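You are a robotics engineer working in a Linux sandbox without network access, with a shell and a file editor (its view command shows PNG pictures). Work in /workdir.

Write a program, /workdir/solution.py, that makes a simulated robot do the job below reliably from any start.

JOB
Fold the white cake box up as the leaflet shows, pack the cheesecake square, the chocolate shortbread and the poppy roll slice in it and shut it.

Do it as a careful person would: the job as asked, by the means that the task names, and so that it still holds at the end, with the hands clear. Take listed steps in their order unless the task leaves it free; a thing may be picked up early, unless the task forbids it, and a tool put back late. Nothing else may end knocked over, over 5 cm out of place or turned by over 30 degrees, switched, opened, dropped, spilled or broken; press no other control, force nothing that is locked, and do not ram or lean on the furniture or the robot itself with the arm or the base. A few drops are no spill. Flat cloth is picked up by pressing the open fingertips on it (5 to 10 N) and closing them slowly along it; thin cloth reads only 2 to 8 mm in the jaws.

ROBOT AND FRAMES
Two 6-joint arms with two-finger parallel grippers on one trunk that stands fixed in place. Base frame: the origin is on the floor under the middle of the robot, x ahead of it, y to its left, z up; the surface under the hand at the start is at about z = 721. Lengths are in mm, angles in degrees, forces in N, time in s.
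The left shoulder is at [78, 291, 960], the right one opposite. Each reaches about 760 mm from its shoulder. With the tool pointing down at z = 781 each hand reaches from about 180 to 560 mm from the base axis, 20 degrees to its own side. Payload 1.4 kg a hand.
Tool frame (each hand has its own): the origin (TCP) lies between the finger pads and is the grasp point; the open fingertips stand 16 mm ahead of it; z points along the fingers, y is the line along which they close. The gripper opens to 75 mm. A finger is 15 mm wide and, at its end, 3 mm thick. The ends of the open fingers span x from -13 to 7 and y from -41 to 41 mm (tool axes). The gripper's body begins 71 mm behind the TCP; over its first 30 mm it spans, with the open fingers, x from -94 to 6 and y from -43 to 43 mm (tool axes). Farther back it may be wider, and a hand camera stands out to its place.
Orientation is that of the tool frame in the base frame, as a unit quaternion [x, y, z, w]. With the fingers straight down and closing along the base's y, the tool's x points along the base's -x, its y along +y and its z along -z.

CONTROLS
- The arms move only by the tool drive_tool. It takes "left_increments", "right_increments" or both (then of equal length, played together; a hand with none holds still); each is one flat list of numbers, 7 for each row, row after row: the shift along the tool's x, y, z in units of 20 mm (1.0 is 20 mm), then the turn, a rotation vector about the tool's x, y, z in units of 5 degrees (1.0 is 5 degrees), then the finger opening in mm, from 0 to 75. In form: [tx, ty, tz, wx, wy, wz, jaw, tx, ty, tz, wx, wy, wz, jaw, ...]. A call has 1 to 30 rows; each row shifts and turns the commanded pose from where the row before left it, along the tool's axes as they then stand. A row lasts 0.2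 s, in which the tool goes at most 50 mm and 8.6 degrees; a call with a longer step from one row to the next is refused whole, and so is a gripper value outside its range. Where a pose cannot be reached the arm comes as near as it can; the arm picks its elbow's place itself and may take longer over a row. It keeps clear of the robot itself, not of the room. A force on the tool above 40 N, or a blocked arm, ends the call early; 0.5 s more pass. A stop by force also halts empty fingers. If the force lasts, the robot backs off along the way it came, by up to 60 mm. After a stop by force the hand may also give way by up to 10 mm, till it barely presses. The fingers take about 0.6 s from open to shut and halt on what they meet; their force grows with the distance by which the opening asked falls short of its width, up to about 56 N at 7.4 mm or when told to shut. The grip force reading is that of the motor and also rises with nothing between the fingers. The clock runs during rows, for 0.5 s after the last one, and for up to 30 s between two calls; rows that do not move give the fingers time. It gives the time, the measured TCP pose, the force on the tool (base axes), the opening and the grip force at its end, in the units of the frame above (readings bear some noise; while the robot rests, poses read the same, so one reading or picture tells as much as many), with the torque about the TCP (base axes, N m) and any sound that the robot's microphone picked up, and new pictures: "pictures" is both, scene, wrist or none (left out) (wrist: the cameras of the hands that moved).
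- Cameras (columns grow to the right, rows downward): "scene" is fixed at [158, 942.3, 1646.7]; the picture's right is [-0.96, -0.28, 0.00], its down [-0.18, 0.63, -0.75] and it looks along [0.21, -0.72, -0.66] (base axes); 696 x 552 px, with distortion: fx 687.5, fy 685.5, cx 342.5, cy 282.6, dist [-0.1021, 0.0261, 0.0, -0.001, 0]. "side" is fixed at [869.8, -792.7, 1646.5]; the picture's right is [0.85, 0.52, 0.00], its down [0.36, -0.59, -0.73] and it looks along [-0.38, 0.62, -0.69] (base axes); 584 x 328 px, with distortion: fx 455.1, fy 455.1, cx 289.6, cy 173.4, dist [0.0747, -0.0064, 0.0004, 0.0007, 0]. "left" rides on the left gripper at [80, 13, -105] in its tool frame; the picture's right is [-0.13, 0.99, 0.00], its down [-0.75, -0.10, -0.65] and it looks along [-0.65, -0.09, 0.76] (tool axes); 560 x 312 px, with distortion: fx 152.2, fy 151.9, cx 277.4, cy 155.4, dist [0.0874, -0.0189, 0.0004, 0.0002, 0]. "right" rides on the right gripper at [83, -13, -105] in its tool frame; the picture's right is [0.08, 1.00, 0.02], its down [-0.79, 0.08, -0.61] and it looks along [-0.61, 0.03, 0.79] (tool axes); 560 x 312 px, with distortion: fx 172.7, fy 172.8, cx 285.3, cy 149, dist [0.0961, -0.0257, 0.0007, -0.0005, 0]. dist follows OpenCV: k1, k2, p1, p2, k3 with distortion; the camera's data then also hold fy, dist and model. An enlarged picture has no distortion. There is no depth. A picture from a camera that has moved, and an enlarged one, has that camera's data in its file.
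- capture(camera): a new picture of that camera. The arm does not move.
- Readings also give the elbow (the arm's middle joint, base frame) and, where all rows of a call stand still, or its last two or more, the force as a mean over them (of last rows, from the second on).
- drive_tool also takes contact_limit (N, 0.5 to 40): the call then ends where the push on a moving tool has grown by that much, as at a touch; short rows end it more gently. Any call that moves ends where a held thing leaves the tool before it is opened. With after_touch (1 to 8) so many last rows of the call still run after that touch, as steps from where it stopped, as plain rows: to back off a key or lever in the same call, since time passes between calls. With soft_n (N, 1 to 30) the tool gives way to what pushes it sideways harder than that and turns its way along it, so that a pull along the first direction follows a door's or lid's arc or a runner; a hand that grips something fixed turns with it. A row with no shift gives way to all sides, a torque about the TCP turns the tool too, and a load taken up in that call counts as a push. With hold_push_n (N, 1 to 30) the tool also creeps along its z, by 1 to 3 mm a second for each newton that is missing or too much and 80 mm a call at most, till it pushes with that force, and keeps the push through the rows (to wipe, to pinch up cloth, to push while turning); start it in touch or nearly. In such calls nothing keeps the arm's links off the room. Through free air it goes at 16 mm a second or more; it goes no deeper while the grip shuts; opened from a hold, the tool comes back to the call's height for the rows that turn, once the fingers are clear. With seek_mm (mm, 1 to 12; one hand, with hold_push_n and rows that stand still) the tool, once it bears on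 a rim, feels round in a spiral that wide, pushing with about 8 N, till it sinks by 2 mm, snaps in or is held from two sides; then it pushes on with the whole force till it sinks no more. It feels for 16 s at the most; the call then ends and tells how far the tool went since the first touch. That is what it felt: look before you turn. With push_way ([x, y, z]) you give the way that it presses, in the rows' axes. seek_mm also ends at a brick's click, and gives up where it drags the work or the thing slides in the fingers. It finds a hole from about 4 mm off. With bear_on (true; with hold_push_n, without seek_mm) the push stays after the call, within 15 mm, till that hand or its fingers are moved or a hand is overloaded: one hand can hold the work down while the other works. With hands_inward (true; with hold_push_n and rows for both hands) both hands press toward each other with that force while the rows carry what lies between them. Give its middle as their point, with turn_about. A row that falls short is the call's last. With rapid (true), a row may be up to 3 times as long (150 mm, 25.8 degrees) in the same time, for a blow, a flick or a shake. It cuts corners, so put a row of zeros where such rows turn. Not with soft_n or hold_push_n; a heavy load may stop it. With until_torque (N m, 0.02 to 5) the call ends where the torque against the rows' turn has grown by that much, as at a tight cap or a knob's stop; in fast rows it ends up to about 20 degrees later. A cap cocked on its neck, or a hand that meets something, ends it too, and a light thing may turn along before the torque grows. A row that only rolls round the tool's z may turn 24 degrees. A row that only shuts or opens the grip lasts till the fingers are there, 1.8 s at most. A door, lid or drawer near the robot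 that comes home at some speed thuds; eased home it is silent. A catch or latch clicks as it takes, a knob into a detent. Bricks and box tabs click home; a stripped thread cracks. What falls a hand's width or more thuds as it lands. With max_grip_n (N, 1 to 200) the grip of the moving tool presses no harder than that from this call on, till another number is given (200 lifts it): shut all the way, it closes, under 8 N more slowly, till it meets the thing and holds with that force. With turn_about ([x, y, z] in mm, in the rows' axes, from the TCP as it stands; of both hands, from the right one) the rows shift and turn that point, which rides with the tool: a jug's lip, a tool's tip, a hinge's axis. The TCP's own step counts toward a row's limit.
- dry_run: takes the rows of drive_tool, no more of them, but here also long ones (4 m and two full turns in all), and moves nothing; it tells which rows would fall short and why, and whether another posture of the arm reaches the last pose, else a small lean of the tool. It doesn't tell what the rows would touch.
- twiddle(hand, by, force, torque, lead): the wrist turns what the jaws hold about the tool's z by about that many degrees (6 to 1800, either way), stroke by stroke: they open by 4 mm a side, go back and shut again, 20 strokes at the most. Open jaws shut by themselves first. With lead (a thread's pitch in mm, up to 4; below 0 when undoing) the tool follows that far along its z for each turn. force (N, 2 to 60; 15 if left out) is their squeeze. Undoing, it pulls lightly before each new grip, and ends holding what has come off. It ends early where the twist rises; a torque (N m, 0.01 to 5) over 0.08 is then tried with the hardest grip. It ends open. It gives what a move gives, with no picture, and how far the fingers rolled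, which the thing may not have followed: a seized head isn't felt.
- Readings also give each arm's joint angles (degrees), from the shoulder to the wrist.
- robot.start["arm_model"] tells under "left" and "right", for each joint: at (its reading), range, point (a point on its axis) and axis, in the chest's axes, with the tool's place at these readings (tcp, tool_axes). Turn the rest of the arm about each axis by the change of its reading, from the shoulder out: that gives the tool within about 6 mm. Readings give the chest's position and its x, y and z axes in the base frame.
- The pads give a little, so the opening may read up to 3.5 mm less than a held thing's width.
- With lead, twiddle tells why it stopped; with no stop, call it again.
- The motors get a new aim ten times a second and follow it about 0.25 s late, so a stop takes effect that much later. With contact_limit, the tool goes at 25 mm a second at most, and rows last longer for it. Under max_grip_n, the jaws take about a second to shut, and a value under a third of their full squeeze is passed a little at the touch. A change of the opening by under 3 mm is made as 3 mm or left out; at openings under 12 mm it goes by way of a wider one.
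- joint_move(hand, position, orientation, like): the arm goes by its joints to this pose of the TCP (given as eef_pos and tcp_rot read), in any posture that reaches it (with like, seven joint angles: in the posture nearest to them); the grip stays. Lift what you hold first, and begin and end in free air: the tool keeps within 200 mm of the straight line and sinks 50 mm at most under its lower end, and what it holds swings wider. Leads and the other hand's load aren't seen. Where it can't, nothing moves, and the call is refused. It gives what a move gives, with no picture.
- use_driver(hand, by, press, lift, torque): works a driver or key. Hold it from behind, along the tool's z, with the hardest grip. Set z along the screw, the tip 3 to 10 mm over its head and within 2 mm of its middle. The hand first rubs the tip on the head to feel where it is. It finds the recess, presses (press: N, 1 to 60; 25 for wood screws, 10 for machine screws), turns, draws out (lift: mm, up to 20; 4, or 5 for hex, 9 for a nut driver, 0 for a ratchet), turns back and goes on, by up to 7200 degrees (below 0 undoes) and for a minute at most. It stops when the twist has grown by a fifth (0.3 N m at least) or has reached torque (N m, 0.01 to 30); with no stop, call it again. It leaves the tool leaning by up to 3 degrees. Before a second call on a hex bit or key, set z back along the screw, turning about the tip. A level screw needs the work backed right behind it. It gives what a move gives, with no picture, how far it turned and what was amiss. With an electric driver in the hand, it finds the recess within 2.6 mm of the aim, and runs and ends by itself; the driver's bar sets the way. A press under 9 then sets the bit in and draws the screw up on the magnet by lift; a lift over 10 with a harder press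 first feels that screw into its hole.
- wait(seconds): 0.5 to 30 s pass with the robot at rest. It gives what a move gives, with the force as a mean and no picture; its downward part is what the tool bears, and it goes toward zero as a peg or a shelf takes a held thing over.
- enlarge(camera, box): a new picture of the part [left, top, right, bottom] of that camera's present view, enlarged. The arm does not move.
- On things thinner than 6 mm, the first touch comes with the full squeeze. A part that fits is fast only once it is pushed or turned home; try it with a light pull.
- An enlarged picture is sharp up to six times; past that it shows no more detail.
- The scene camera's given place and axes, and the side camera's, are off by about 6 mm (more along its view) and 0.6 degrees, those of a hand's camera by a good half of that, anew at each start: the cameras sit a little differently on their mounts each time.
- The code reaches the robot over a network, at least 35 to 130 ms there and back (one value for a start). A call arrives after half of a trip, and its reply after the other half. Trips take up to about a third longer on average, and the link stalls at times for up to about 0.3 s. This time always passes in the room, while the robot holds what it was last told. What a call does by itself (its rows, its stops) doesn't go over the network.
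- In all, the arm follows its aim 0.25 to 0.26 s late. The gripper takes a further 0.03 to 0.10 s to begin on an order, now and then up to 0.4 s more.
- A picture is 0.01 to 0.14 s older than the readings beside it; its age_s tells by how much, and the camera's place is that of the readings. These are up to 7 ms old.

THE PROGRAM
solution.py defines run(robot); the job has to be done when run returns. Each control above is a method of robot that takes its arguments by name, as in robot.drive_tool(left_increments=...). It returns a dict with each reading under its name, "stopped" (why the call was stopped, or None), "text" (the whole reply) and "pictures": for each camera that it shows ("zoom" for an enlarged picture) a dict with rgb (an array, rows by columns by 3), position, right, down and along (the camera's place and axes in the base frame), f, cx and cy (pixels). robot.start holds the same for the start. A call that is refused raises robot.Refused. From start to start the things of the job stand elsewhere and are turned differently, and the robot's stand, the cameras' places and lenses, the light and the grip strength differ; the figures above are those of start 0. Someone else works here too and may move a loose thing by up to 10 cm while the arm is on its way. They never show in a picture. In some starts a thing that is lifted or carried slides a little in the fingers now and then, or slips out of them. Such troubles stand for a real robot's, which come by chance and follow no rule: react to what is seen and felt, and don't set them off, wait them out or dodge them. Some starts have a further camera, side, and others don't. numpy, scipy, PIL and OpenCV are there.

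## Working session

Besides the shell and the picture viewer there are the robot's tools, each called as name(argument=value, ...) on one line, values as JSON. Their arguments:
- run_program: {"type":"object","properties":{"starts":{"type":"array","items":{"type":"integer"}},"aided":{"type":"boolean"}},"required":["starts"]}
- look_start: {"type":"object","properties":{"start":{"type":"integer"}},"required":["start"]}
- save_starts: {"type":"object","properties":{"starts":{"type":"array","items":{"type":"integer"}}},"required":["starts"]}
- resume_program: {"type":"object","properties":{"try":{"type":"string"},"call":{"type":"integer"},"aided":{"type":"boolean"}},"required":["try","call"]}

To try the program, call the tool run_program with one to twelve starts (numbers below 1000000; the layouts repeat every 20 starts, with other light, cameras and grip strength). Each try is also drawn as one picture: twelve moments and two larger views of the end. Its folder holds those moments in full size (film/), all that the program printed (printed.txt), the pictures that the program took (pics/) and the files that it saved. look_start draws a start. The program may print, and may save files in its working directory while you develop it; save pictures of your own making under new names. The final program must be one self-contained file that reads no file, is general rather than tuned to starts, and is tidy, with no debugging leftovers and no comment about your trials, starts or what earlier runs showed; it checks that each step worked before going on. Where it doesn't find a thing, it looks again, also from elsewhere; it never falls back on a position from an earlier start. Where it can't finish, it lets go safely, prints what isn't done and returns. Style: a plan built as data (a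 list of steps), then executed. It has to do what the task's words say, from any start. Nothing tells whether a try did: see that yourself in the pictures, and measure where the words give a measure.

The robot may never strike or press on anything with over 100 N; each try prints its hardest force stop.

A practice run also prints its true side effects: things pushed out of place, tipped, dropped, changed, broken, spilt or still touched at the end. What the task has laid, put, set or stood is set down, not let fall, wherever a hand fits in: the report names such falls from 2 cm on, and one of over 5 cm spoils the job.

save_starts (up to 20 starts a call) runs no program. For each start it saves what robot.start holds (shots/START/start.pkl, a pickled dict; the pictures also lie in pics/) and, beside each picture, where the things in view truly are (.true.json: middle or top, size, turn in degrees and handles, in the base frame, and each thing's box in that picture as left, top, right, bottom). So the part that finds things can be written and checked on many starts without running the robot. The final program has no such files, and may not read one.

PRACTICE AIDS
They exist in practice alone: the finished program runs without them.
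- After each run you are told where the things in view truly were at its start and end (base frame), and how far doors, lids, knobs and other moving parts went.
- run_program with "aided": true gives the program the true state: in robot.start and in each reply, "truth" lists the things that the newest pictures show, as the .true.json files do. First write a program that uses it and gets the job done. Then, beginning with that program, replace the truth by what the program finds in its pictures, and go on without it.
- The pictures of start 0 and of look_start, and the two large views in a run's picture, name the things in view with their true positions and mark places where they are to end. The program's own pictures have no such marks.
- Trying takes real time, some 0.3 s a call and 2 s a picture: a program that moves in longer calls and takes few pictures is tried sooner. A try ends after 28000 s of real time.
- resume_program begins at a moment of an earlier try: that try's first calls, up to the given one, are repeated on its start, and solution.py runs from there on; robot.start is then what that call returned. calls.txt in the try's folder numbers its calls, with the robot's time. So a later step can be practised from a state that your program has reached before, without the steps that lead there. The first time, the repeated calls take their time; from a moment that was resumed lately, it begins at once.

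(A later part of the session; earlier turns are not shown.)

```bash
cd /workdir && cat src/10_geom.py src/20_arm.py src/30_box.py src/35_room.py
```

```text
import re
from collections import namedtuple
from copy import copy
from functools import partial
from itertools import product

import cv2
import numpy as np
from scipy.ndimage import distance_transform_edt, map_coordinates
from scipy.spatial import cKDTree
from scipy.spatial.distance import cdist
from scipy.spatial.transform import Rotation

HANDS = ("left", "right")
X, Y, Z = np.eye(3)


# ---------------------------------------------------------------- geometry

def vec(*a):
    return np.array(a, float)


def unit(v):
    v = np.asarray(v, float)
    return v / (np.linalg.norm(v) or 1.)


def skew(a):
    return np.array([[0, -a[2], a[1]], [a[2], 0, -a[0]], [-a[1], a[0], 0]])


def rot(axis, deg):
    k, t = skew(unit(axis)), np.radians(deg)
    return np.eye(3) + np.sin(t) * k + (1 - np.cos(t)) * k @ k


def spin(axis, angles):
    """Rotation matrices about one unit axis for an array of angles in radians."""
    k, t = skew(axis), np.asarray(angles)[..., None, None]
    return np.eye(3) + np.sin(t) * k + (1 - np.cos(t)) * (k @ k)


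def rotvec(R):
    w = vec(R[2, 1] - R[1, 2], R[0, 2] - R[2, 0], R[1, 0] - R[0, 1]) / 2
    s, c = np.linalg.norm(w), (np.trace(R) - 1) / 2
    if c < -0.99:
        return Rotation.from_matrix(R).as_rotvec()
    return w if s < 1e-9 else w * np.arctan2(s, c) / s


def turn(w):
    """Rotation matrix of a rotation vector in radians."""
    size = np.linalg.norm(w)
    return np.eye(3) if size < 1e-12 else rot(w, np.degrees(size))


def pose(p, R=np.eye(3)):
    T = np.eye(4)
    T[:3, :3], T[:3, 3] = R, p
    return T


def inv(T):
    return pose(-T[:3, :3].T @ T[:3, 3], T[:3, :3].T)


def apply(T, p):
    return np.asarray(p, float) @ T[:3, :3].T + T[:3, 3]


def about(point, R):
    return pose(point - R @ point, R)


def twist(x, centre):
    """Shift x[:3] (mm) and turn x[3:] (degrees) about a centre."""
    return pose(x[:3]) @ about(centre, turn(np.radians(x[3:])))


def blend(A, B, s):
    w = rotvec(B[:3, :3] @ A[:3, :3].T)
    return pose(A[:3, 3] + s * (B[:3, 3] - A[:3, 3]), turn(s * w) @ A[:3, :3])


def apart(A, B):
    """Distance (mm) and angle (degrees) between two poses."""
    return (np.linalg.norm(A[:3, 3] - B[:3, 3]),
            np.degrees(np.linalg.norm(rotvec(B[:3, :3] @ A[:3, :3].T))))


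def sind(deg):
    return np.sin(np.radians(deg))


def cosd(deg):
    return np.cos(np.radians(deg))


def heading(v):
    return np.degrees(np.arctan2(v[1], v[0]))


def wrap(deg, period=360):
    return (deg + period / 2) % period - period / 2


class Failure(Exception):
    """A step that cannot be carried out."""


# ---------------------------------------------------------------- arms

TIP = vec(0, 0, 16)                                 # middle of the shut fingertips
JOINTS = [0, 1, 3, 4, 5, 6]                         # the readings hold one dummy joint
SQUARE = np.radians([0, 0, 90, 0, 90, 0])           # upper arm upright, the rest level
STIFFNESS = vec(80, 80, 80, 10, 10, 10)             # N m / rad
STICTION = np.radians([.29, .66, .48, .46, .53, .44])
BACKLASH = np.radians(.18)
LINK_MASS = vec(0, 1.3, .9, .46, .35, .6)
FREE = np.zeros(6)                                  # no push

# Balls (x, y, z, radius) that fill the gripper with its camera, and one finger.
HAND_BALLS = np.array([(x, y, -80, 19) for x in (-5, -42, -79) for y in (-33, 0, 33)] + [
    (-44, 0, -110, 36), (-44, 0, -140, 34), (-44, 0, -170, 38),
    (25, 0, -92, 16), (55, 0, -104, 18), (90, 0, -118, 28)], float)
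FINGER_BALLS = np.array([(0, 1, 9, 7), (-3, 2, -2, 9), (-18, 2, -8, 8), (-4, 4, -20, 10),
                         (-32, 4, -25, 10), (-8, 8, -48, 14), (-38, 8, -48, 14),
                         (-66, 8, -54, 14)], float)
FINGERS = 2 * len(FINGER_BALLS)

Way = namedtuple("Way", "pose jaw push", defaults=[FREE])


def downward(azimuth, pitch=0.):
    """Fingers down, tool x toward an azimuth, the tips swung that way by a pitch."""
    return rot(Z, azimuth) @ rot(X, 180) @ rot(Y, pitch)


def placed(point, R, at=TIP):
    """The tool pose that has a point of the tool at a point in space."""
    return pose(np.asarray(point, float) - R @ np.asarray(at, float), R)


def wrench(T, *pushes):
    """Force and moment about the fingertips of (tool point, force) pairs."""
    return sum(np.r_[f, np.cross(T[:3, :3] @ (np.asarray(p) - TIP), f)] for p, f in pushes)


def hand_balls(T, jaw):
    """Centres and radii of balls that fill the fingers and the hand; T may be a stack."""
    finger = FINGER_BALLS + [0, jaw / 2, 0, 0]
    balls = np.r_[finger, finger * [1, -1, 1, 1], HAND_BALLS]
    return balls[:, :3] @ np.swapaxes(T[..., :3, :3], -1, -2) + T[..., None, :3, 3], balls[:, 3]


class Arm:
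    """Kinematics of one arm, with the errors between its readings and the truth."""

    # joint offsets (deg), camera shift (mm) and turn (deg), sag of joints 2 to 5 (deg / N m)
    PRIOR = np.r_[0, -.8, np.zeros(10), .09, .04, .3, -.4]
    SPREAD = np.r_[1.2, 1, 1, 2.5, 2, 3, 4, 3, 4, .4, .4, .4, .05, .05, .25, .5]

    def __init__(self, start, name):
        model = start["arm_model"][name]
        self.name = name
        self.side = 1 if name == "left" else -1
        self.low, self.high = np.radians(np.array(model["range"])[JOINTS]).T
        self.q = np.radians(np.array(model["at"])[JOINTS])
        T, p = pose(start["chest position"]), []
        for i, angle in zip(JOINTS, np.degrees(SQUARE - self.q)):
            p.append(apply(T, model["point"][i]))
            T = T @ about(np.array(model["point"][i]), rot(model["axis"][i], angle))
        wrist = vec(p[4][0], p[5][1], p[5][2])
        self.foot = vec(p[0][0], p[0][1], p[1][2])
        self.bones = np.diff([self.foot, p[1], p[2], p[3], wrist, apply(T, model["tcp"])], axis=0)
        self.bones[:, 1] = 0
        self.errors = self.PRIOR.copy()
        self.way = np.zeros(6)
        self.read(start)
        self.jaw = min(self.width, 75.)
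        self.restart(self.reading)

    def restart(self, command):
        """Take a pose as the one that the motors are aiming at."""
        self.command = command
        self.q_goal = self.ik(command)[0]
        self.trim, self.lead = np.zeros((2, 6))
        self.push = FREE

    def read(self, reply):
        self.reading = pose(reply[self.name + "_eef_pos"],
                            Rotation.from_quat(reply[self.name + "_tcp_rot"]).as_matrix())
        q = np.radians(np.array(reply[self.name + "_joint angles"])[JOINTS])
        T, J = self.jacobian(q)
        q = q + np.linalg.pinv(J[:3]) @ (self.reading[:3, 3] - T[:3, 3])
        self.way = np.clip(self.way + (q - self.q) / BACKLASH, -1, 1)
        self.q = q
        self.width = reply[self.name + "_width"]
        self.grip = reply[self.name + "_grasp_force"]

    def links(self, q):
        """Tool pose, and a point and the axis of each joint; q may be a stack."""
        d = np.moveaxis(q - SQUARE, -1, 0)
        axes = (-self.side * Z, Y, Y, Y, self.side * Z, -self.side * X)
        bones = (*self.bones[:4], np.zeros(3), self.bones[4])
        R, p = np.eye(3), np.broadcast_to(self.foot, q.shape[:-1] + (3,))
        points, lines = [], []
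        for axis, bone, angle in zip(axes, bones, d):
            R = R @ spin(axis, angle)
            points.append(p)
            lines.append(R @ axis)
            p = p + R @ bone
        T = np.zeros(q.shape[:-1] + (4, 4))
        T[..., :3, :3], T[..., :3, 3], T[..., 3, 3] = R @ spin(Y, np.pi / 2), p, 1
        return T, np.stack(points, -2), np.stack(lines, -2)

    def fk(self, q):
        return self.links(q)[0]

    def ik(self, T):
        """Joint angles for a pose or a stack of them, and the degrees left to a limit."""
        T = np.asarray(T)
        R = T[..., :3, :3] @ spin(Y, -np.pi / 2)
        w = T[..., :3, 3] - R @ self.bones[4] - self.foot
        swing = np.arctan2(w[..., 1], w[..., 0])
        M = spin(Z, -swing) @ R
        dip = (np.arctan2(-M[..., 2, 0], M[..., 0, 0]) + np.pi / 2) % (2 * np.pi) - np.pi / 2
        shoulder, upper, fore, neck = self.bones[:4, 0] - 1j * self.bones[:4, 2]
        span = np.hypot(w[..., 0], w[..., 1]) - 1j * w[..., 2] - shoulder - neck * np.exp(1j * dip)
        cosine = (abs(span) ** 2 - abs(upper) ** 2 - abs(fore) ** 2) / abs(2 * upper * fore)
        elbow = np.arccos(np.clip(cosine, -1, .99)) - np.angle(fore / upper)
        lift = np.angle(span / (upper + fore * np.exp(1j * elbow)))
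        q = SQUARE + np.stack([-self.side * swing, lift, elbow, dip - lift - elbow,
                               self.side * np.arcsin(np.clip(M[..., 1, 0], -1, 1)),
                               self.side * np.arctan2(M[..., 1, 2], M[..., 1, 1])], -1)
        spare = np.degrees(np.minimum(q - self.low, self.high - q)).min(-1)
        return q, np.minimum(spare, (abs(upper) + abs(fore) - abs(span)) / 2.5)

    def spare(self, poses):
        return self.ik(poses)[1].min()

    def jacobian(self, q, at=np.zeros(3)):
        T, points, axes = self.links(q)
        return T, np.r_[np.cross(axes, apply(T, at) - points).T, axes.T]

    def weight(self, q):
        """Torque of gravity at each joint."""
        T, p, axes = self.links(q)
        centres = np.array([p[0], *(p[1:4] + p[2:5]) / 2, *apply(T, [[-44, 0, -131], [-40, 0, -90]])])
        mass = np.cumsum(LINK_MASS[::-1])[::-1]
        lever = np.cumsum((LINK_MASS[:, None] * centres)[::-1], 0)[::-1] - mass[:, None] * p
        return 9.81e-3 * (lever[:, 0] * axes[:, 1] - lever[:, 1] * axes[:, 0])

    def bend(self, q, way=0., errors=None, push=FREE):
        """True joint angles less the read ones."""
        errors = self.errors if errors is None else errors
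        load = self.weight(q)
        sag = np.r_[0, errors[12:16], 0] * load
        if push.any():
            torque = self.jacobian(q, TIP)[1].T @ push / 1000
            load, sag = load - torque, sag - vec(.04, .04, .04, .2, .2, .2) * torque
        return np.radians(errors[:6] + sag) + BACKLASH * np.clip(load / .05 - way, -1, 1)

    @property
    def pose(self):
        """Where the tool truly is."""
        return self.fk(self.q + self.bend(self.q, self.way, push=self.push))

    @property
    def goal(self):
        """Where the tool was last sent."""
        return self.fk(self.q_goal + self.bend(self.q_goal, push=self.push))

    def balls(self, q, jaw):
        """Centres and radii of balls that fill fingers, hand and arm; q may be a stack."""
        T, p, axes = self.links(q)
        centres, radii = hand_balls(T, jaw)
        shoulder, elbow, neck, wrist = (p[..., i:i + 1, :] for i in (1, 2, 3, 4))
        crook = elbow + .24 * np.cross(neck - elbow, axes[..., 2:3, :])
        s = np.linspace(0, 1, 6)[:, None]
        return (np.concatenate([centres, wrist + 48 * self.side * axes[..., 4:5, :],
                                crook + s * (neck - crook), elbow + s[:4] * (shoulder - elbow)], -2),
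                np.r_[radii, 38, [40] * 6, [45] * 4])

    def aim(self, way):
        """The commanded pose that takes the hand to a true pose, where it gives a push."""
        q, spare = self.ik(way.pose)
        if spare < 0:
            note("out of reach", self.name, float(spare), np.degrees(q))
        q = np.clip(q, self.low, self.high)
        q = q - self.bend(q - self.bend(q), push=way.push)
        self.lead = np.clip(self.lead + (q - self.q_goal) / np.radians(.15), -1, 1)
        self.q_goal, self.push, self.jaw = q, way.push, float(np.clip(way.jaw, 0, 75))
        give = self.jacobian(q, TIP)[1].T @ way.push / 1000 / STIFFNESS
        aim = np.clip(q + give + self.trim + .85 * STICTION * self.lead,
                      self.low + [.03, .03, .33, .03, .03, .03], self.high - .03)
        return self.fk(aim)


# ---------------------------------------------------------------- the box

Panel = namedtuple("Panel", "parent hinge axis outline")
Edges = namedtuple("Edges", "panel point out cut")
CARD = 1.6                                          # thickness
WALL = 52.                                          # height of the walls
ENDS = {1: "far", -1: "near"}


def cut_blank():
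    """The blank in its own frame: x across, y toward the front wall, z out of the base."""
    def both(*half):
        return [*half, *((-x, y) for x, y in half[::-1])]

    parts = {
        "base": (None, (0, 0), X, both((86, -89.6), (86, 89.6))),
        "front wall": ("base", (0, 89.6), X, both((86.8, 89.6), (86.8, 141.7))),
        "wall top": ("front wall", (0, 141.7), X, both((83.7, 141.7), (83.7, 146.4))),
        "inner wall": ("wall top", (0, 146.4), X, both(
            (83.6, 146.4), (80.8, 196.6), (66, 196.6), (64, 198.6), (31.5, 198.6), (29.5, 196.6))),
        "back wall": ("base", (0, -89.6), -X, both((86, -141.6), (86, -89.6))),
        "lid": ("back wall", (0, -141.6), -X, both((82.7, -313.6), (82.7, -141.6))),
        "flap": ("lid", (0, -313.6), -X, both((66.7, -358.6), (78.5, -313.6)))}
    for g, end in ENDS.items():
        def mirrored(*points):
            return [(g * x, y) for x, y in points][::g]

        parts[end + " side"] = ("base", (86 * g, 0), -g * Y, mirrored(
            (86, -87.1), (138, -87.1), (138, 87.2), (86, 87.2)))
        parts[end + " front ear"] = (end + " side", (112 * g, 87.2), X, mirrored(
            (88, 87.2), (136.5, 87.2), (136.5, 127), (126.7, 146.6), (88, 146.6)))
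        parts[end + " back ear"] = (end + " side", (112 * g, -87.1), -X, mirrored(
            (88, -144), (126.7, -144), (136.5, -124.4), (136.5, -87.1), (88, -87.1)))
        parts[end + " wing"] = ("lid", (82.6 * g, -228), -g * Y, mirrored(
            (82.6, -309), (127.5, -292), (127.5, -196), (119, -178), (110, -164.5),
            (100.5, -154.5), (91.5, -148.5), (82.6, -146.8)))
    return {name: Panel(parent, vec(*hinge, 0), axis, np.array([(*p, 0) for p in outline], float))
            for name, (parent, hinge, axis, outline) in parts.items()}


def fill(outline, step):
    """Points spread over a flat outline and along its rim."""
    shape = np.float32(outline[:, :2])
    low, high = shape.min(0), shape.max(0)
    grid = product(*(np.arange(a + step / 2, b, step) for a, b in zip(low, high)))
    inner = [(x, y, 0) for x, y in grid if cv2.pointPolygonTest(shape, (float(x), float(y)), False) > 0]
    rim = [np.linspace(a, b, int(np.linalg.norm(b - a) / step) + 1, endpoint=False)
           for a, b in zip(outline, np.roll(outline, -1, 0))]
    return np.vstack(rim + inner)


def panel_at(points):
    """The number of the panel at some points of the flat blank, or -1."""
    cell = np.clip(np.rint(2 * (points[..., :2] + 400)), 0, len(CHART) - 1).astype(int)
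    return CHART[cell[..., 1], cell[..., 0]]


def chart_blank():
    chart = np.full((1600, 1600), -1, np.int16)
    for k, panel in enumerate(PANELS.values()):
        cv2.fillPoly(chart, [np.int32(np.rint(2 * (panel.outline[:, :2] + 400)))], k)
    return chart


def trace_edges(step=5.):
    """Points on the cut edges and creases: panel, place, outward direction, whether cut."""
    found = []
    for k, panel in enumerate(PANELS.values()):
        for a, b in zip(panel.outline, np.roll(panel.outline, -1, 0)):
            out, n = np.cross(unit(b - a), Z), int(np.linalg.norm(b - a) / step)
            for p in a + (np.arange(n)[:, None] + .5) / max(n, 1) * (b - a):
                beside = NAMES[panel_at(p + .7 * out)] if panel_at(p + .7 * out) >= 0 else ""
                if not beside or PANELS[beside].parent != NAMES[k]:
                    found.append((k, p, out, beside != panel.parent))
    return Edges(*map(np.array, zip(*found)))


def family(name):
    """A panel and all that hang on it."""
    return [name] + [n for child, panel in PANELS.items() if panel.parent == name for n in family(child)]


def width_of(name):
    """Distance from a panel's crease to its free edge."""
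    panel = PANELS[name]
    return ((panel.outline - panel.hinge) @ np.cross(Z, panel.axis)).max()


PANELS = cut_blank()
NAMES = list(PANELS)
CHART = chart_blank()
EDGES = trace_edges()
SPECKS = {name: fill(panel.outline, 12) for name, panel in PANELS.items()}


class Box:
    """Where the box is and how far each crease is folded (degrees)."""

    def __init__(self, T, folds=None):
        self.T = T
        self.folds = dict.fromkeys(PANELS, 0.) if folds is None else dict(folds)
        self.frames = {"base": T}

    def folded(self, folds):
        return Box(self.T, {**self.folds, **folds})

    def legs(self, *stops):
        """For each of some sets of folds, the shapes on the way to it, ten degrees apart."""
        legs, box = [], self
        for folds in stops:
            n = 1 + int(max(abs(angle - box.folds[name]) for name, angle in folds.items()) / 10)
            legs.append([box.folded({name: box.folds[name] + k / n * (angle - box.folds[name])
                                     for name, angle in folds.items()}) for k in range(n + 1)])
            box = legs[-1][-1]
        return legs

    def moved(self, T):
        return Box(T, self.folds)

    def frame(self, name):
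        """What takes a panel from the flat blank to its place in the room."""
        if name not in self.frames:
            panel = PANELS[name]
            self.frames[name] = self.frame(panel.parent) @ about(panel.hinge, rot(panel.axis, self.folds[name]))
        return self.frames[name]

    def at(self, name, x, y, z=0.):
        return apply(self.frame(name), [x, y, z])

    def cloud(self, names=NAMES):
        return np.vstack([apply(self.frame(name), SPECKS[name]) for name in names])

    def sight(self, eye, points):
        """How far each point lies behind each panel as seen from an eye; nan beside the panel."""
        frames = np.array([inv(self.frame(name)) for name in PANELS])
        a = (frames[:, :3, :3] @ eye + frames[:, :3, 3])[:, None]
        rays = (points - eye) @ np.swapaxes(frames[:, :3, :3], 1, 2)
        t = -a[..., 2] / (rays[..., 2] + 1e-9)
        hit = (t > 0) & (panel_at(a + t[..., None] * rays) == np.arange(len(frames))[:, None])
        return np.where(hit, (1 - t) * np.linalg.norm(points - eye, axis=1), np.nan)


FLAT = Box(np.eye(4))




# ---------------------------------------------------------------- the room

CELL = 4.                                           # millimetres to a cell of the table's map
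GROUND = np.stack(np.meshgrid(np.arange(0, 860, CELL), np.arange(-700, 760, CELL), [0.], indexing="ij"), -1)[:, :, 0]
LEVELS = np.arange(0, 400, 8.)
SHELF = vec(-200, -440, 795), vec(165, 440, 925)    # what the hands must leave to the robot's body


def cells(points):
    """The map's indices under some points."""
    index = np.clip(np.rint((points - GROUND[0, 0])[..., :2] / CELL), 0, np.array(GROUND.shape[:2]) - 1)
    return tuple(np.moveaxis(index.astype(int), -1, 0))


def disc(radius):
    return cv2.getStructuringElement(cv2.MORPH_ELLIPSE, (2 * int(radius) + 1,) * 2)


def around(point):
    """Each cell's distance from a point."""
    return np.linalg.norm((GROUND - point)[..., :2], axis=-1)


def from_shelf(points):
    return np.linalg.norm(points - np.clip(points, *SHELF), axis=-1)


class Room:
    """The table's height, each cell's distance from its near edge, and what stands on it."""

    def __init__(self, table, depth=GROUND[..., 0], heights=None):
        self.table, self.depth = table, depth
        self.distances = np.full((1, 1, 1), 99.) if heights is None else distance_transform_edt(
            LEVELS >= heights[..., None], (CELL, CELL, LEVELS[1]))

    def from_things(self, points):
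        index = (points - GROUND[0, 0] - self.table * Z) / (CELL, CELL, LEVELS[1])
        return map_coordinates(self.distances, np.moveaxis(index, -1, 0), order=1, mode="nearest")
```

```bash
cd /workdir && cat src/40_rig.py src/58_hands.py
```

```text
# ---------------------------------------------------------------- moving

ARM_GAP = 18.                                       # least room between the two arms


def gap(a, b):
    """Least distance between two sets of balls."""
    (p, r), (q, s) = a, b
    p, q = p.reshape(-1, 3), q.reshape(-1, 3)
    return (cdist(p, q) - np.resize(r, len(p))[:, None] - np.resize(s, len(q))).min()


def raised(T, height):
    return pose(height * Z) @ T


def backed(T, distance):
    return T @ pose(-distance * Z)


class Rig:
    """Moves the two arms by true poses."""

    def __init__(self, robot):
        self.robot = robot
        self.reply = robot.start
        self.arms = {h: Arm(robot.start, h) for h in HANDS}
        self.heard = ""
        self.room = Room(721.)
        self.clutter = cKDTree(np.zeros((1, 3)))

    def other(self, hand):
        return HANDS[hand == "left"]

    def take(self, reply):
        self.reply = reply
        self.heard += reply.get("heard") or ""
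        for arm in self.arms.values():
            arm.read(reply)

    def wait(self, seconds):
        self.take(self.robot.wait(seconds=seconds))

    def rows(self, paths):
        """The drive rows of {hand: [Way, ...]}, and the entry that each row belongs to."""
        rows, entries = {h: [] for h in paths}, []
        for i in range(max(map(len, paths.values()))):
            aims = {h: self.arms[h].aim(p[min(i, len(p) - 1)]) for h, p in paths.items()}
            n = 1 + int(max(max(apart(self.arms[h].command, T) / vec(45, 8)) for h, T in aims.items()))
            entries += [i] * n
            for h, T in aims.items():
                arm = self.arms[h]
                stops = [blend(arm.command, T, k / n) for k in range(n + 1)]
                for A, B in zip(stops, stops[1:]):
                    step = inv(A) @ B
                    rows[h].append([*step[:3, 3] / 20, *np.degrees(rotvec(step[:3, :3])) / 5, arm.jaw])
                arm.command = T
        return rows, entries

    def play(self, paths, slips=3, **options):
        """Drive the hands along their ways; the card may slip in the fingers so many times."""
        resting = {h: [Way(arm.goal, arm.jaw, arm.push)] for h, arm in self.arms.items()}
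        rows, entries = self.rows(paths)
        for i in range(0, len(entries), 30):
            self.take(self.robot.drive_tool(**options, **{
                h + "_increments": [float(x) for r in rows[h][i:i + 30] for x in r] for h in rows}))
            trace(self, paths)
            why = self.reply["stopped"] or any("out of reach" in key for key in self.reply) and "out of reach"
            if why:
                self.anchor()
                row = re.search(r"row (\d+)", why)
                if "held thing" not in why or not slips:
                    raise Failure(why)
                k = entries[min(i + (int(row[1]) if row else 30), len(entries)) - 1]
                return self.play({**resting, **{h: p[min(k, len(p) - 1):] for h, p in paths.items()}},
                                 slips - 1, **options)

    def anchor(self):
        """Make sure of the poses that the motors aim at, since rows only add to them."""
        for hand, arm in self.arms.items():
            for shift in ([0, 0, 0], [10, 0, 10], [25, 15 * arm.side, 25]):
                T = pose(shift) @ arm.reading
                try:
                    self.take(self.robot.joint_move(hand=hand, position=T[:3, 3].tolist(),
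                                                    orientation=Rotation.from_matrix(T[:3, :3]).as_quat().tolist()))
                    break
                except self.robot.Refused:
                    T = arm.reading
            arm.restart(T)

    def line(self, hand, *goals, jaw=None, push=FREE, step=20., swing=5., after=None):
        """Rows along straight lines through the goals; the push changes gradually."""
        arm = self.arms[hand]
        at, opening, now = after or Way(arm.goal, arm.jaw, arm.push)
        poses, rows = [], []
        for goal in goals:
            n = 1 + int(max(apart(at, goal) / vec(step, swing)))
            poses += [blend(at, goal, (k + 1) / n) for k in range(n)]
            at = goal
        while poses or np.linalg.norm(push - now) > 1e-6:
            now = push + (now - push) * max(0, 1 - 3 / (np.linalg.norm((push - now)[:3]) + 1e-9))
            rows.append(Way(poses.pop(0) if poses else at, opening if jaw is None else jaw, now))
        return rows

    def move(self, hand, *goals, **how):
        return self.play({hand: self.line(hand, *goals, **how)})

    def follow(self, hand, *knots, step=8., swing=4.):
        """Go through some ways, with pose and opening changing together."""
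        arm = self.arms[hand]
        rows = []
        for a, b in zip((Way(arm.goal, arm.jaw, arm.push), *knots), knots):
            n = 1 + int(max(*apart(a.pose, b.pose) / vec(step, swing), abs(b.jaw - a.jaw) / 14))
            rows += [Way(blend(a.pose, b.pose, s), a.jaw + s * (b.jaw - a.jaw), a.push + s * (b.push - a.push))
                     for s in np.arange(1, n + 1) / n]
        self.play({hand: rows})

    def jaws(self, hand, opening, **options):
        arm = self.arms[hand]
        rows = 2 + int(abs(opening - arm.width) / 25)
        return self.play({hand: [Way(arm.goal, opening, arm.push)] * rows}, **options)

    def settle(self, hand, tolerance=1.5, tries=2):
        """Take out what friction has left of the way to the goal."""
        arm = self.arms[hand]
        for _ in range(tries):
            if np.linalg.norm(apply(arm.pose, TIP) - apply(arm.goal, TIP)) < tolerance:
                break
            e = arm.q_goal + arm.bend(arm.q_goal) - arm.q - arm.bend(arm.q, arm.way)
            matters = np.abs(e) * np.linalg.norm(arm.jacobian(arm.q, TIP)[1][:3], axis=0) > .6
            arm.trim = arm.trim + np.where(matters, e, 0)
            arm.lead = np.where(matters & (e * arm.lead < 0), .6 * np.sign(e), arm.lead)
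            self.play({hand: [Way(arm.goal, arm.jaw, arm.push)]})
        arm.trim = np.zeros(6)

    def sweep(self, hand, poses, jaw):
        """The balls of an arm at each of some poses."""
        arm = self.arms[hand]
        return arm.balls(arm.ik(poses)[0], jaw)

    def body(self, hand):
        arm = self.arms[hand]
        return arm.balls(np.array([arm.q, arm.ik(arm.command)[0]]), arm.width)

    def gaps(self, hand, q, jaw):
        """An arm's distance from the other arm, from the robot's body and from all else."""
        p, r = self.arms[hand].balls(q, jaw)
        free = np.min([p[..., 2] - self.room.table, self.room.from_things(p),
                       self.clutter.query(p, distance_upper_bound=100)[0]], 0)
        return vec(gap((p, r), self.body(self.other(hand))), (from_shelf(p) - r).min(), (free - r).min())

    def route(self, hand, goal):
        """Joint angles along a free way to a pose, or None."""
        arm, here, random = self.arms[hand], self.arms[hand].goal, np.random.default_rng(0)
        gaps = partial(self.gaps, hand, jaw=max(arm.width, arm.jaw))
        wanted = np.minimum(gaps(arm.ik([here, goal])[0]) - 2, vec(ARM_GAP + 15, 15, 22))
        tries = [[]] + [[raised(T, max(0, top - T[2, 3])) for T in (here, goal)]
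                        for top in max(here[2, 3], goal[2, 3]) + vec(0, 30, 60, 100, 150)]
        for k in range(240):
            shift = random.normal(size=3) * (20 + k / 3) + vec(0, arm.side * k / 3, 40)
            via = pose(shift) @ blend(here, goal, random.uniform())
            tries.append([[via], [raised(here, 50), via, raised(goal, 50)],
                          [pose(shift) @ here, pose(shift) @ goal]][k % 3])
        best, shortfall = None, 8
        for poses in tries:
            knots, spare = arm.ik([here, *poses, goal])
            if shortfall > 0 and (spare[1:-1] > 4).all():
                q = np.vstack([np.linspace(a, b, 2 + int(np.abs((b - a) / np.radians([2, 2, 2, 3, 3, 4])).max()))[1:]
                               for a, b in zip(knots, knots[1:])])
                if (lack := (wanted - gaps(q)).max()) < shortfall:
                    best, shortfall = q, lack
        return best

    def travel(self, hand, goal, jaw=None):
        """Go through free air; the other arm makes room where it has to."""
        arm = self.arms[hand]
        if gap(self.sweep(hand, [goal], 75), self.body(self.other(hand))) < ARM_GAP - 5:
            self.park(self.other(hand))
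        q = self.route(hand, goal)
        if q is None and not self.arms[self.other(hand)].push.any():
            self.park(self.other(hand))
            q = self.route(hand, goal)
        if q is None:
            raise Failure(f"the {hand} hand has no free way")
        ways = [Way(T, arm.jaw, FREE) for T in arm.fk(q[1::2])]
        return self.play({hand: ways + [Way(goal, arm.jaw if jaw is None else jaw, FREE)] * 2})

    def park(self, hand):
        arm = self.arms[hand]
        for x, y, z in ((200, 40, 190), (180, 0, 230), (160, 90, 200)):
            goal = placed(vec(*arm.foot[:2], self.room.table) + [x, arm.side * y, z], downward(180 - 25 * arm.side, -10))
            if max(apart(arm.goal, goal)) < 3:
                return
            q = self.route(hand, goal)
            if q is not None:
                return self.play({hand: [Way(T, arm.jaw, FREE) for T in (*arm.fk(q[1::2]), goal)]})
        raise Failure(f"the {hand} hand cannot get out of the way")



    def retreat(self):
        """Let go of everything and draw the hands back."""
        for hand, arm in self.arms.items():
            T, holding = arm.goal, arm.grip > 2 and arm.width > .6
            self.play({hand: [Way(T, arm.width + 14 * holding)] * 3}, max_grip_n=200)
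            if T[2, 3] < self.room.table + 130:
                self.move(hand, backed(T, 25), raised(backed(T, 40), 40), step=12)


# ---------------------------------------------------------------- handling the box

HEEL = -6.                                          # tool x of the fingertip's blunt corner
SCANT, AMPLE, PLENTY = 3., 8., 12.                  # merits: degrees or millimetres to spare
HANDY = vec(370, 0, 0), vec(0, -130, 0)             # the handiest place, and the box's point for it

Option = namedtuple("Option", "hand poses jaw detail")      # the hand comes in by the first pose


def by_merit(entry):
    return entry[0]


class Handler:
    """Chooses hands and postures, holds the box and moves it to where the work can be done."""

    def __init__(self, rig, eyes):
        self.rig, self.eyes = rig, eyes

    @property
    def box(self):
        return self.eyes.box

    def ranked(self, options, shift, least):
        """The options that can be carried out after a shift as (merit, option, balls), the best first."""
        room, found = self.rig.room, []
        for hand, arm in self.rig.arms.items():
            own = [(i, option) for i, option in enumerate(options) if option.hand == hand]
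            if not own:
                continue
            size = max(len(option.poses) for _, option in own)
            q, spare = arm.ik(shift @ np.array([np.resize(option.poses, (size, 4, 4)) for _, option in own]))
            reached = np.flatnonzero(spare.min(1) > least)
            p, r = arm.balls(q[reached], own[0][1].jaw)
            over = p[..., 2] - r - room.table
            over[..., :FINGERS] = np.where(over < 4, room.depth[cells(p)], PLENTY)[..., :FINGERS]
            free = np.min([over, from_shelf(p) - r, 5 + (room.from_things(p) - r) / 2], 0).min((1, 2))
            for k, merit, centres in zip(reached, np.minimum(free, spare[reached].min(1)), p):
                found.append((min(merit, PLENTY) - 1e-4 * own[k][0], own[k][1], (centres, r)))
        return sorted((f for f in found if f[0] > least), key=by_merit, reverse=True)

    def choose(self, lists, origin, T, least):
        """The best merit with the box at T, and an option of each list for it.

        One hand does the first list's part and the other hand all the rest."""
        rankings, best = [], (least, None)
        for options in lists:
            rankings.append(self.ranked(options, T @ inv(origin), least))
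            if not rankings[-1]:
                return best
        for merit, lead, balls in rankings[0][:25]:
            chosen = [lead]
            for ranking in rankings[1:]:
                partner = best[0], None
                for worth, option, others in ranking:
                    if min(merit, worth) <= partner[0]:
                        break
                    if option.hand != lead.hand:
                        worth = min(merit, worth, 5 + (gap(balls, others) - ARM_GAP) / 2)
                        partner = max(partner, (worth, option), key=by_merit)
                merit = partner[0]
                chosen.append(partner[1])
            best = max(best, (merit, chosen), key=by_merit)
        return best

    def paths(self):
        """Paths along the table to free places for the box, the handiest place first."""
        room, here, random = self.rig.room, self.box.T, np.random.default_rng(2)
        shape = apply(inv(here), np.r_[self.box.cloud(), self.box.folded({"back wall": 0}).cloud()])
        inside = cv2.erode(np.uint8(footprint(apply(here, shape))), disc(2))
        rim = shape[inside[cells(apply(here, shape))] == 0][::2]

        def touching(T):
            return (room.from_things(apply(T, shape)) < 2).sum()

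        steps = random.normal(size=(12000, 3)) * np.linspace(.1, 1.4, 12000)[:, None]
        steps = steps[np.argsort(np.linalg.norm(steps, axis=1))] * (50, 70, 16)
        yaw = heading(here[:3, 0])
        turns = spin(Z, np.radians(yaw - wrap(yaw, 180) + steps[:, 2]))
        spots = HANDY[0] + steps * (1, 1, 0) + here[2, 3] * Z - turns @ HANDY[1]
        points = rim @ np.swapaxes(turns, 1, 2) + spots[:, None]
        free = ((room.from_things(points) > 7) & (from_shelf(points) > 5)
                & ((points[..., 0] > 135) | (room.depth[cells(points)] > 0))).all(1)
        free = np.flatnonzero(free & (room.depth[cells(spots)] > 80) & (room.depth[cells(points.mean(1))] > 60))
        for k in free[np.unique(np.int32(np.linspace(0, .99, 150) ** 2 * len(free)))[:len(free)]]:
            for bow in (0, 20, 40):
                path = [pose(-bow * np.sin(np.pi * s) * X) @ blend(here, pose(spots[k], turns[k]), s)
                        for s in np.linspace(0, 1, 8)[1:]]
                if max(map(touching, path)) <= touching(here):
                    yield path
                    break

    def arrange(self, rate):
        """Move the box till rate(place, least) finds ample room for some work; gives its choice."""
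        for tries_left in (3, 2, 1, 0):
            merit, choice = rate(self.box.T, SCANT)
            if merit >= AMPLE or not tries_left:
                break
            move, least = None, merit + 1.5 * bool(choice)
            for path in self.paths():
                worth, way = rate(path[-1], least)
                mover = way and self.mover(path)
                if mover:
                    move, least = mover, worth
                    if worth > AMPLE + 3:
                        break
            if not move:
                break
            move()
            note("move", merit, least, xyw(self.box)[[0, 1, 3]].round())
            self.eyes.look()
        if not choice:
            raise Failure("there is no room for it")
        note("merit", merit)
        return choice

    def approach(self, chosen, origin):
        """Bring the hands to their first poses and look; gives the options for where the box then is."""
        rig, before = self.rig, self.box.T
        if len(chosen) == 1:
            rig.park(rig.other(chosen[0].hand))
        for hand, poses, jaw, _ in chosen[1::-1]:
            rig.travel(hand, before @ inv(origin) @ poses[0], jaw)
        self.eyes.look()
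        if (apart(before, self.box.T) > vec(15, 5)).any():
            raise Failure("the box has moved")
        return [option._replace(poses=self.box.T @ inv(origin) @ np.array(option.poses)) for option in chosen]

    def prepare(self, *lists):
        """Get box and hands ready for an option of each list."""
        origin = self.box.T
        chosen = self.arrange(partial(self.choose, [list(options) for options in lists], origin))
        note("chosen", [(o.hand, o.detail) for o in chosen])
        return self.approach(chosen, origin)

    def clear(self, options, margin, but=()):
        """The options that keep the hand away from the panels that stand up."""
        cloud = self.box.cloud([name for name in NAMES if name not in but])
        standing = cKDTree(np.r_[cloud[cloud[:, 2] > self.rig.room.table + 12], np.zeros((1, 3))])
        for option in options:
            p, r = hand_balls(np.array(option.poses), option.jaw)
            if (standing.query(p, distance_upper_bound=60)[0] - r).min() > margin:
                yield option

    def holds(self, spots, jaw=50, height=75, but=()):
        """Ways to press the open fingertips on one of some flat spots of the box."""
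        return self.clear((Option(hand, [raised(T, height), T], jaw, (spot, azimuth, pitch))
                           for spot, hand, pitch, azimuth in product(spots, HANDS, (-15, 0, -30, -45, 15), range(0, 360, 20))
                           for T in [self.box.T @ placed([*spot, CARD / 2], downward(azimuth, pitch),
                                                         (HEEL * np.sign(pitch), 0, 16))]), 8, but)

    def hold(self, option, force=12.):
        hand, (_, T, *_), *_ = option
        self.rig.move(hand, raised(T, 12), raised(T, 4), raised(T, -2))
        self.rig.move(hand, T, push=wrench(T, (TIP, -force * Z)))

    def let_go(self, option):
        T = self.rig.arms[option.hand].goal
        self.rig.move(option.hand, T)
        self.rig.move(option.hand, raised(T, 8), raised(T, 75))

    def edge_frame(self, name, along, way, pitch):
        """A frame (x outward, z up) on a crease that lies on the table, and a tool's turn across it.

        Along is the place on the panel's straight edge, from -1 to 1."""
        panel = PANELS[name]
        out = np.cross(Z, panel.axis)
        a, b = (p for p in panel.outline if (p - panel.hinge) @ out > width_of(name) - .1)
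        spot = (a + b) / 2 + along * (b - a) / 2 - width_of(name) * out
        return self.box.T @ pose(spot, rot(Z, heading(out))), downward(90 * way, pitch)

    def handles(self, names, leans, lift, places=(0, .55, -.55)):
        """Ways to take a standing wall from above, lift the box by it and lean it as given."""
        for name, pitch, along, hand, way in product(names, (0, -15, 15, -30, -42), places, HANDS, (1, -1)):
            H, R = self.edge_frame(name, along, way, pitch)
            out = WALL * cosd(min(90, self.box.folds[name] + leans[0])) / 2
            frames = [H @ pose(np.zeros(3), rot(Y, lean)) for lean in leans]
            held = [F @ placed([0, 0, 18], R) for F in frames]
            yield Option(hand, [*(frames[0] @ placed([out, 0, z], R) for z in (73, 18)), *held, raised(held[0], lift)],
                         44, (name, pitch, along, way))

    def seize(self, option):
        hand, (_, first, T, *_), jaw, _ = option
        self.rig.move(hand, first, step=14)
        self.rig.play({hand: [Way(blend(first, T, s), jaw * (1 - s)) for s in (.3, .6, 1, 1, 1)]})

    def release(self, option):
        hand, (above, first, *_), jaw, _ = option
        T = self.rig.arms[hand].goal
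        self.rig.move(hand, T)
        self.rig.play({hand: [Way(blend(T, first, s), jaw * s) for s in (.3, .6, 1, 1)]})
        self.rig.move(hand, above)

    def mover(self, path):
        """A way to get the box along a path: by a wall if one stands, else under the fingertips."""
        walls = [name for name in ("front wall", "near side", "far side") if self.box.folds[name] > 80]
        if walls:
            options = self.handles(walls[:1] if "front wall" in walls else walls, [0], 3)
        else:
            options = self.holds([(0, y) for y in (-50, 0, -115, 50, -200)], 75)
        shifts = [T @ inv(self.box.T) for T in path[::-3]]
        found = self.ranked([o._replace(poses=[*o.poses, *(shift @ T for shift in shifts for T in o.poses)])
                             for o in options], np.eye(4), SCANT)
        return found and partial(self.carry if walls else self.slide, found[0][1], path)

    def slide(self, planned, path):
        option, = self.approach([planned], self.box.T)
        track = [T @ inv(self.box.T) @ option.poses[1] for T in path]
        self.hold(option, 7)
        self.rig.move(option.hand, *track, step=10, swing=2,
                      push=wrench(track[-1], (TIP, 2.5 * unit((track[-1] - track[-2])[:3, 3]) - 7 * Z)))
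        self.eyes.believe(self.box.moved(path[-1]))
        self.let_go(option)

    def carry(self, planned, path):
        option, = self.approach([planned], self.box.T)
        track = [T @ inv(self.box.T) @ option.poses for T in path]
        self.seize(option)
        self.rig.move(option.hand, *(poses[3] for poses in (option.poses, *track)), track[-1][2], step=10, swing=2)
        self.eyes.believe(self.box.moved(path[-1]))
        self.release(option._replace(poses=track[-1]))
```

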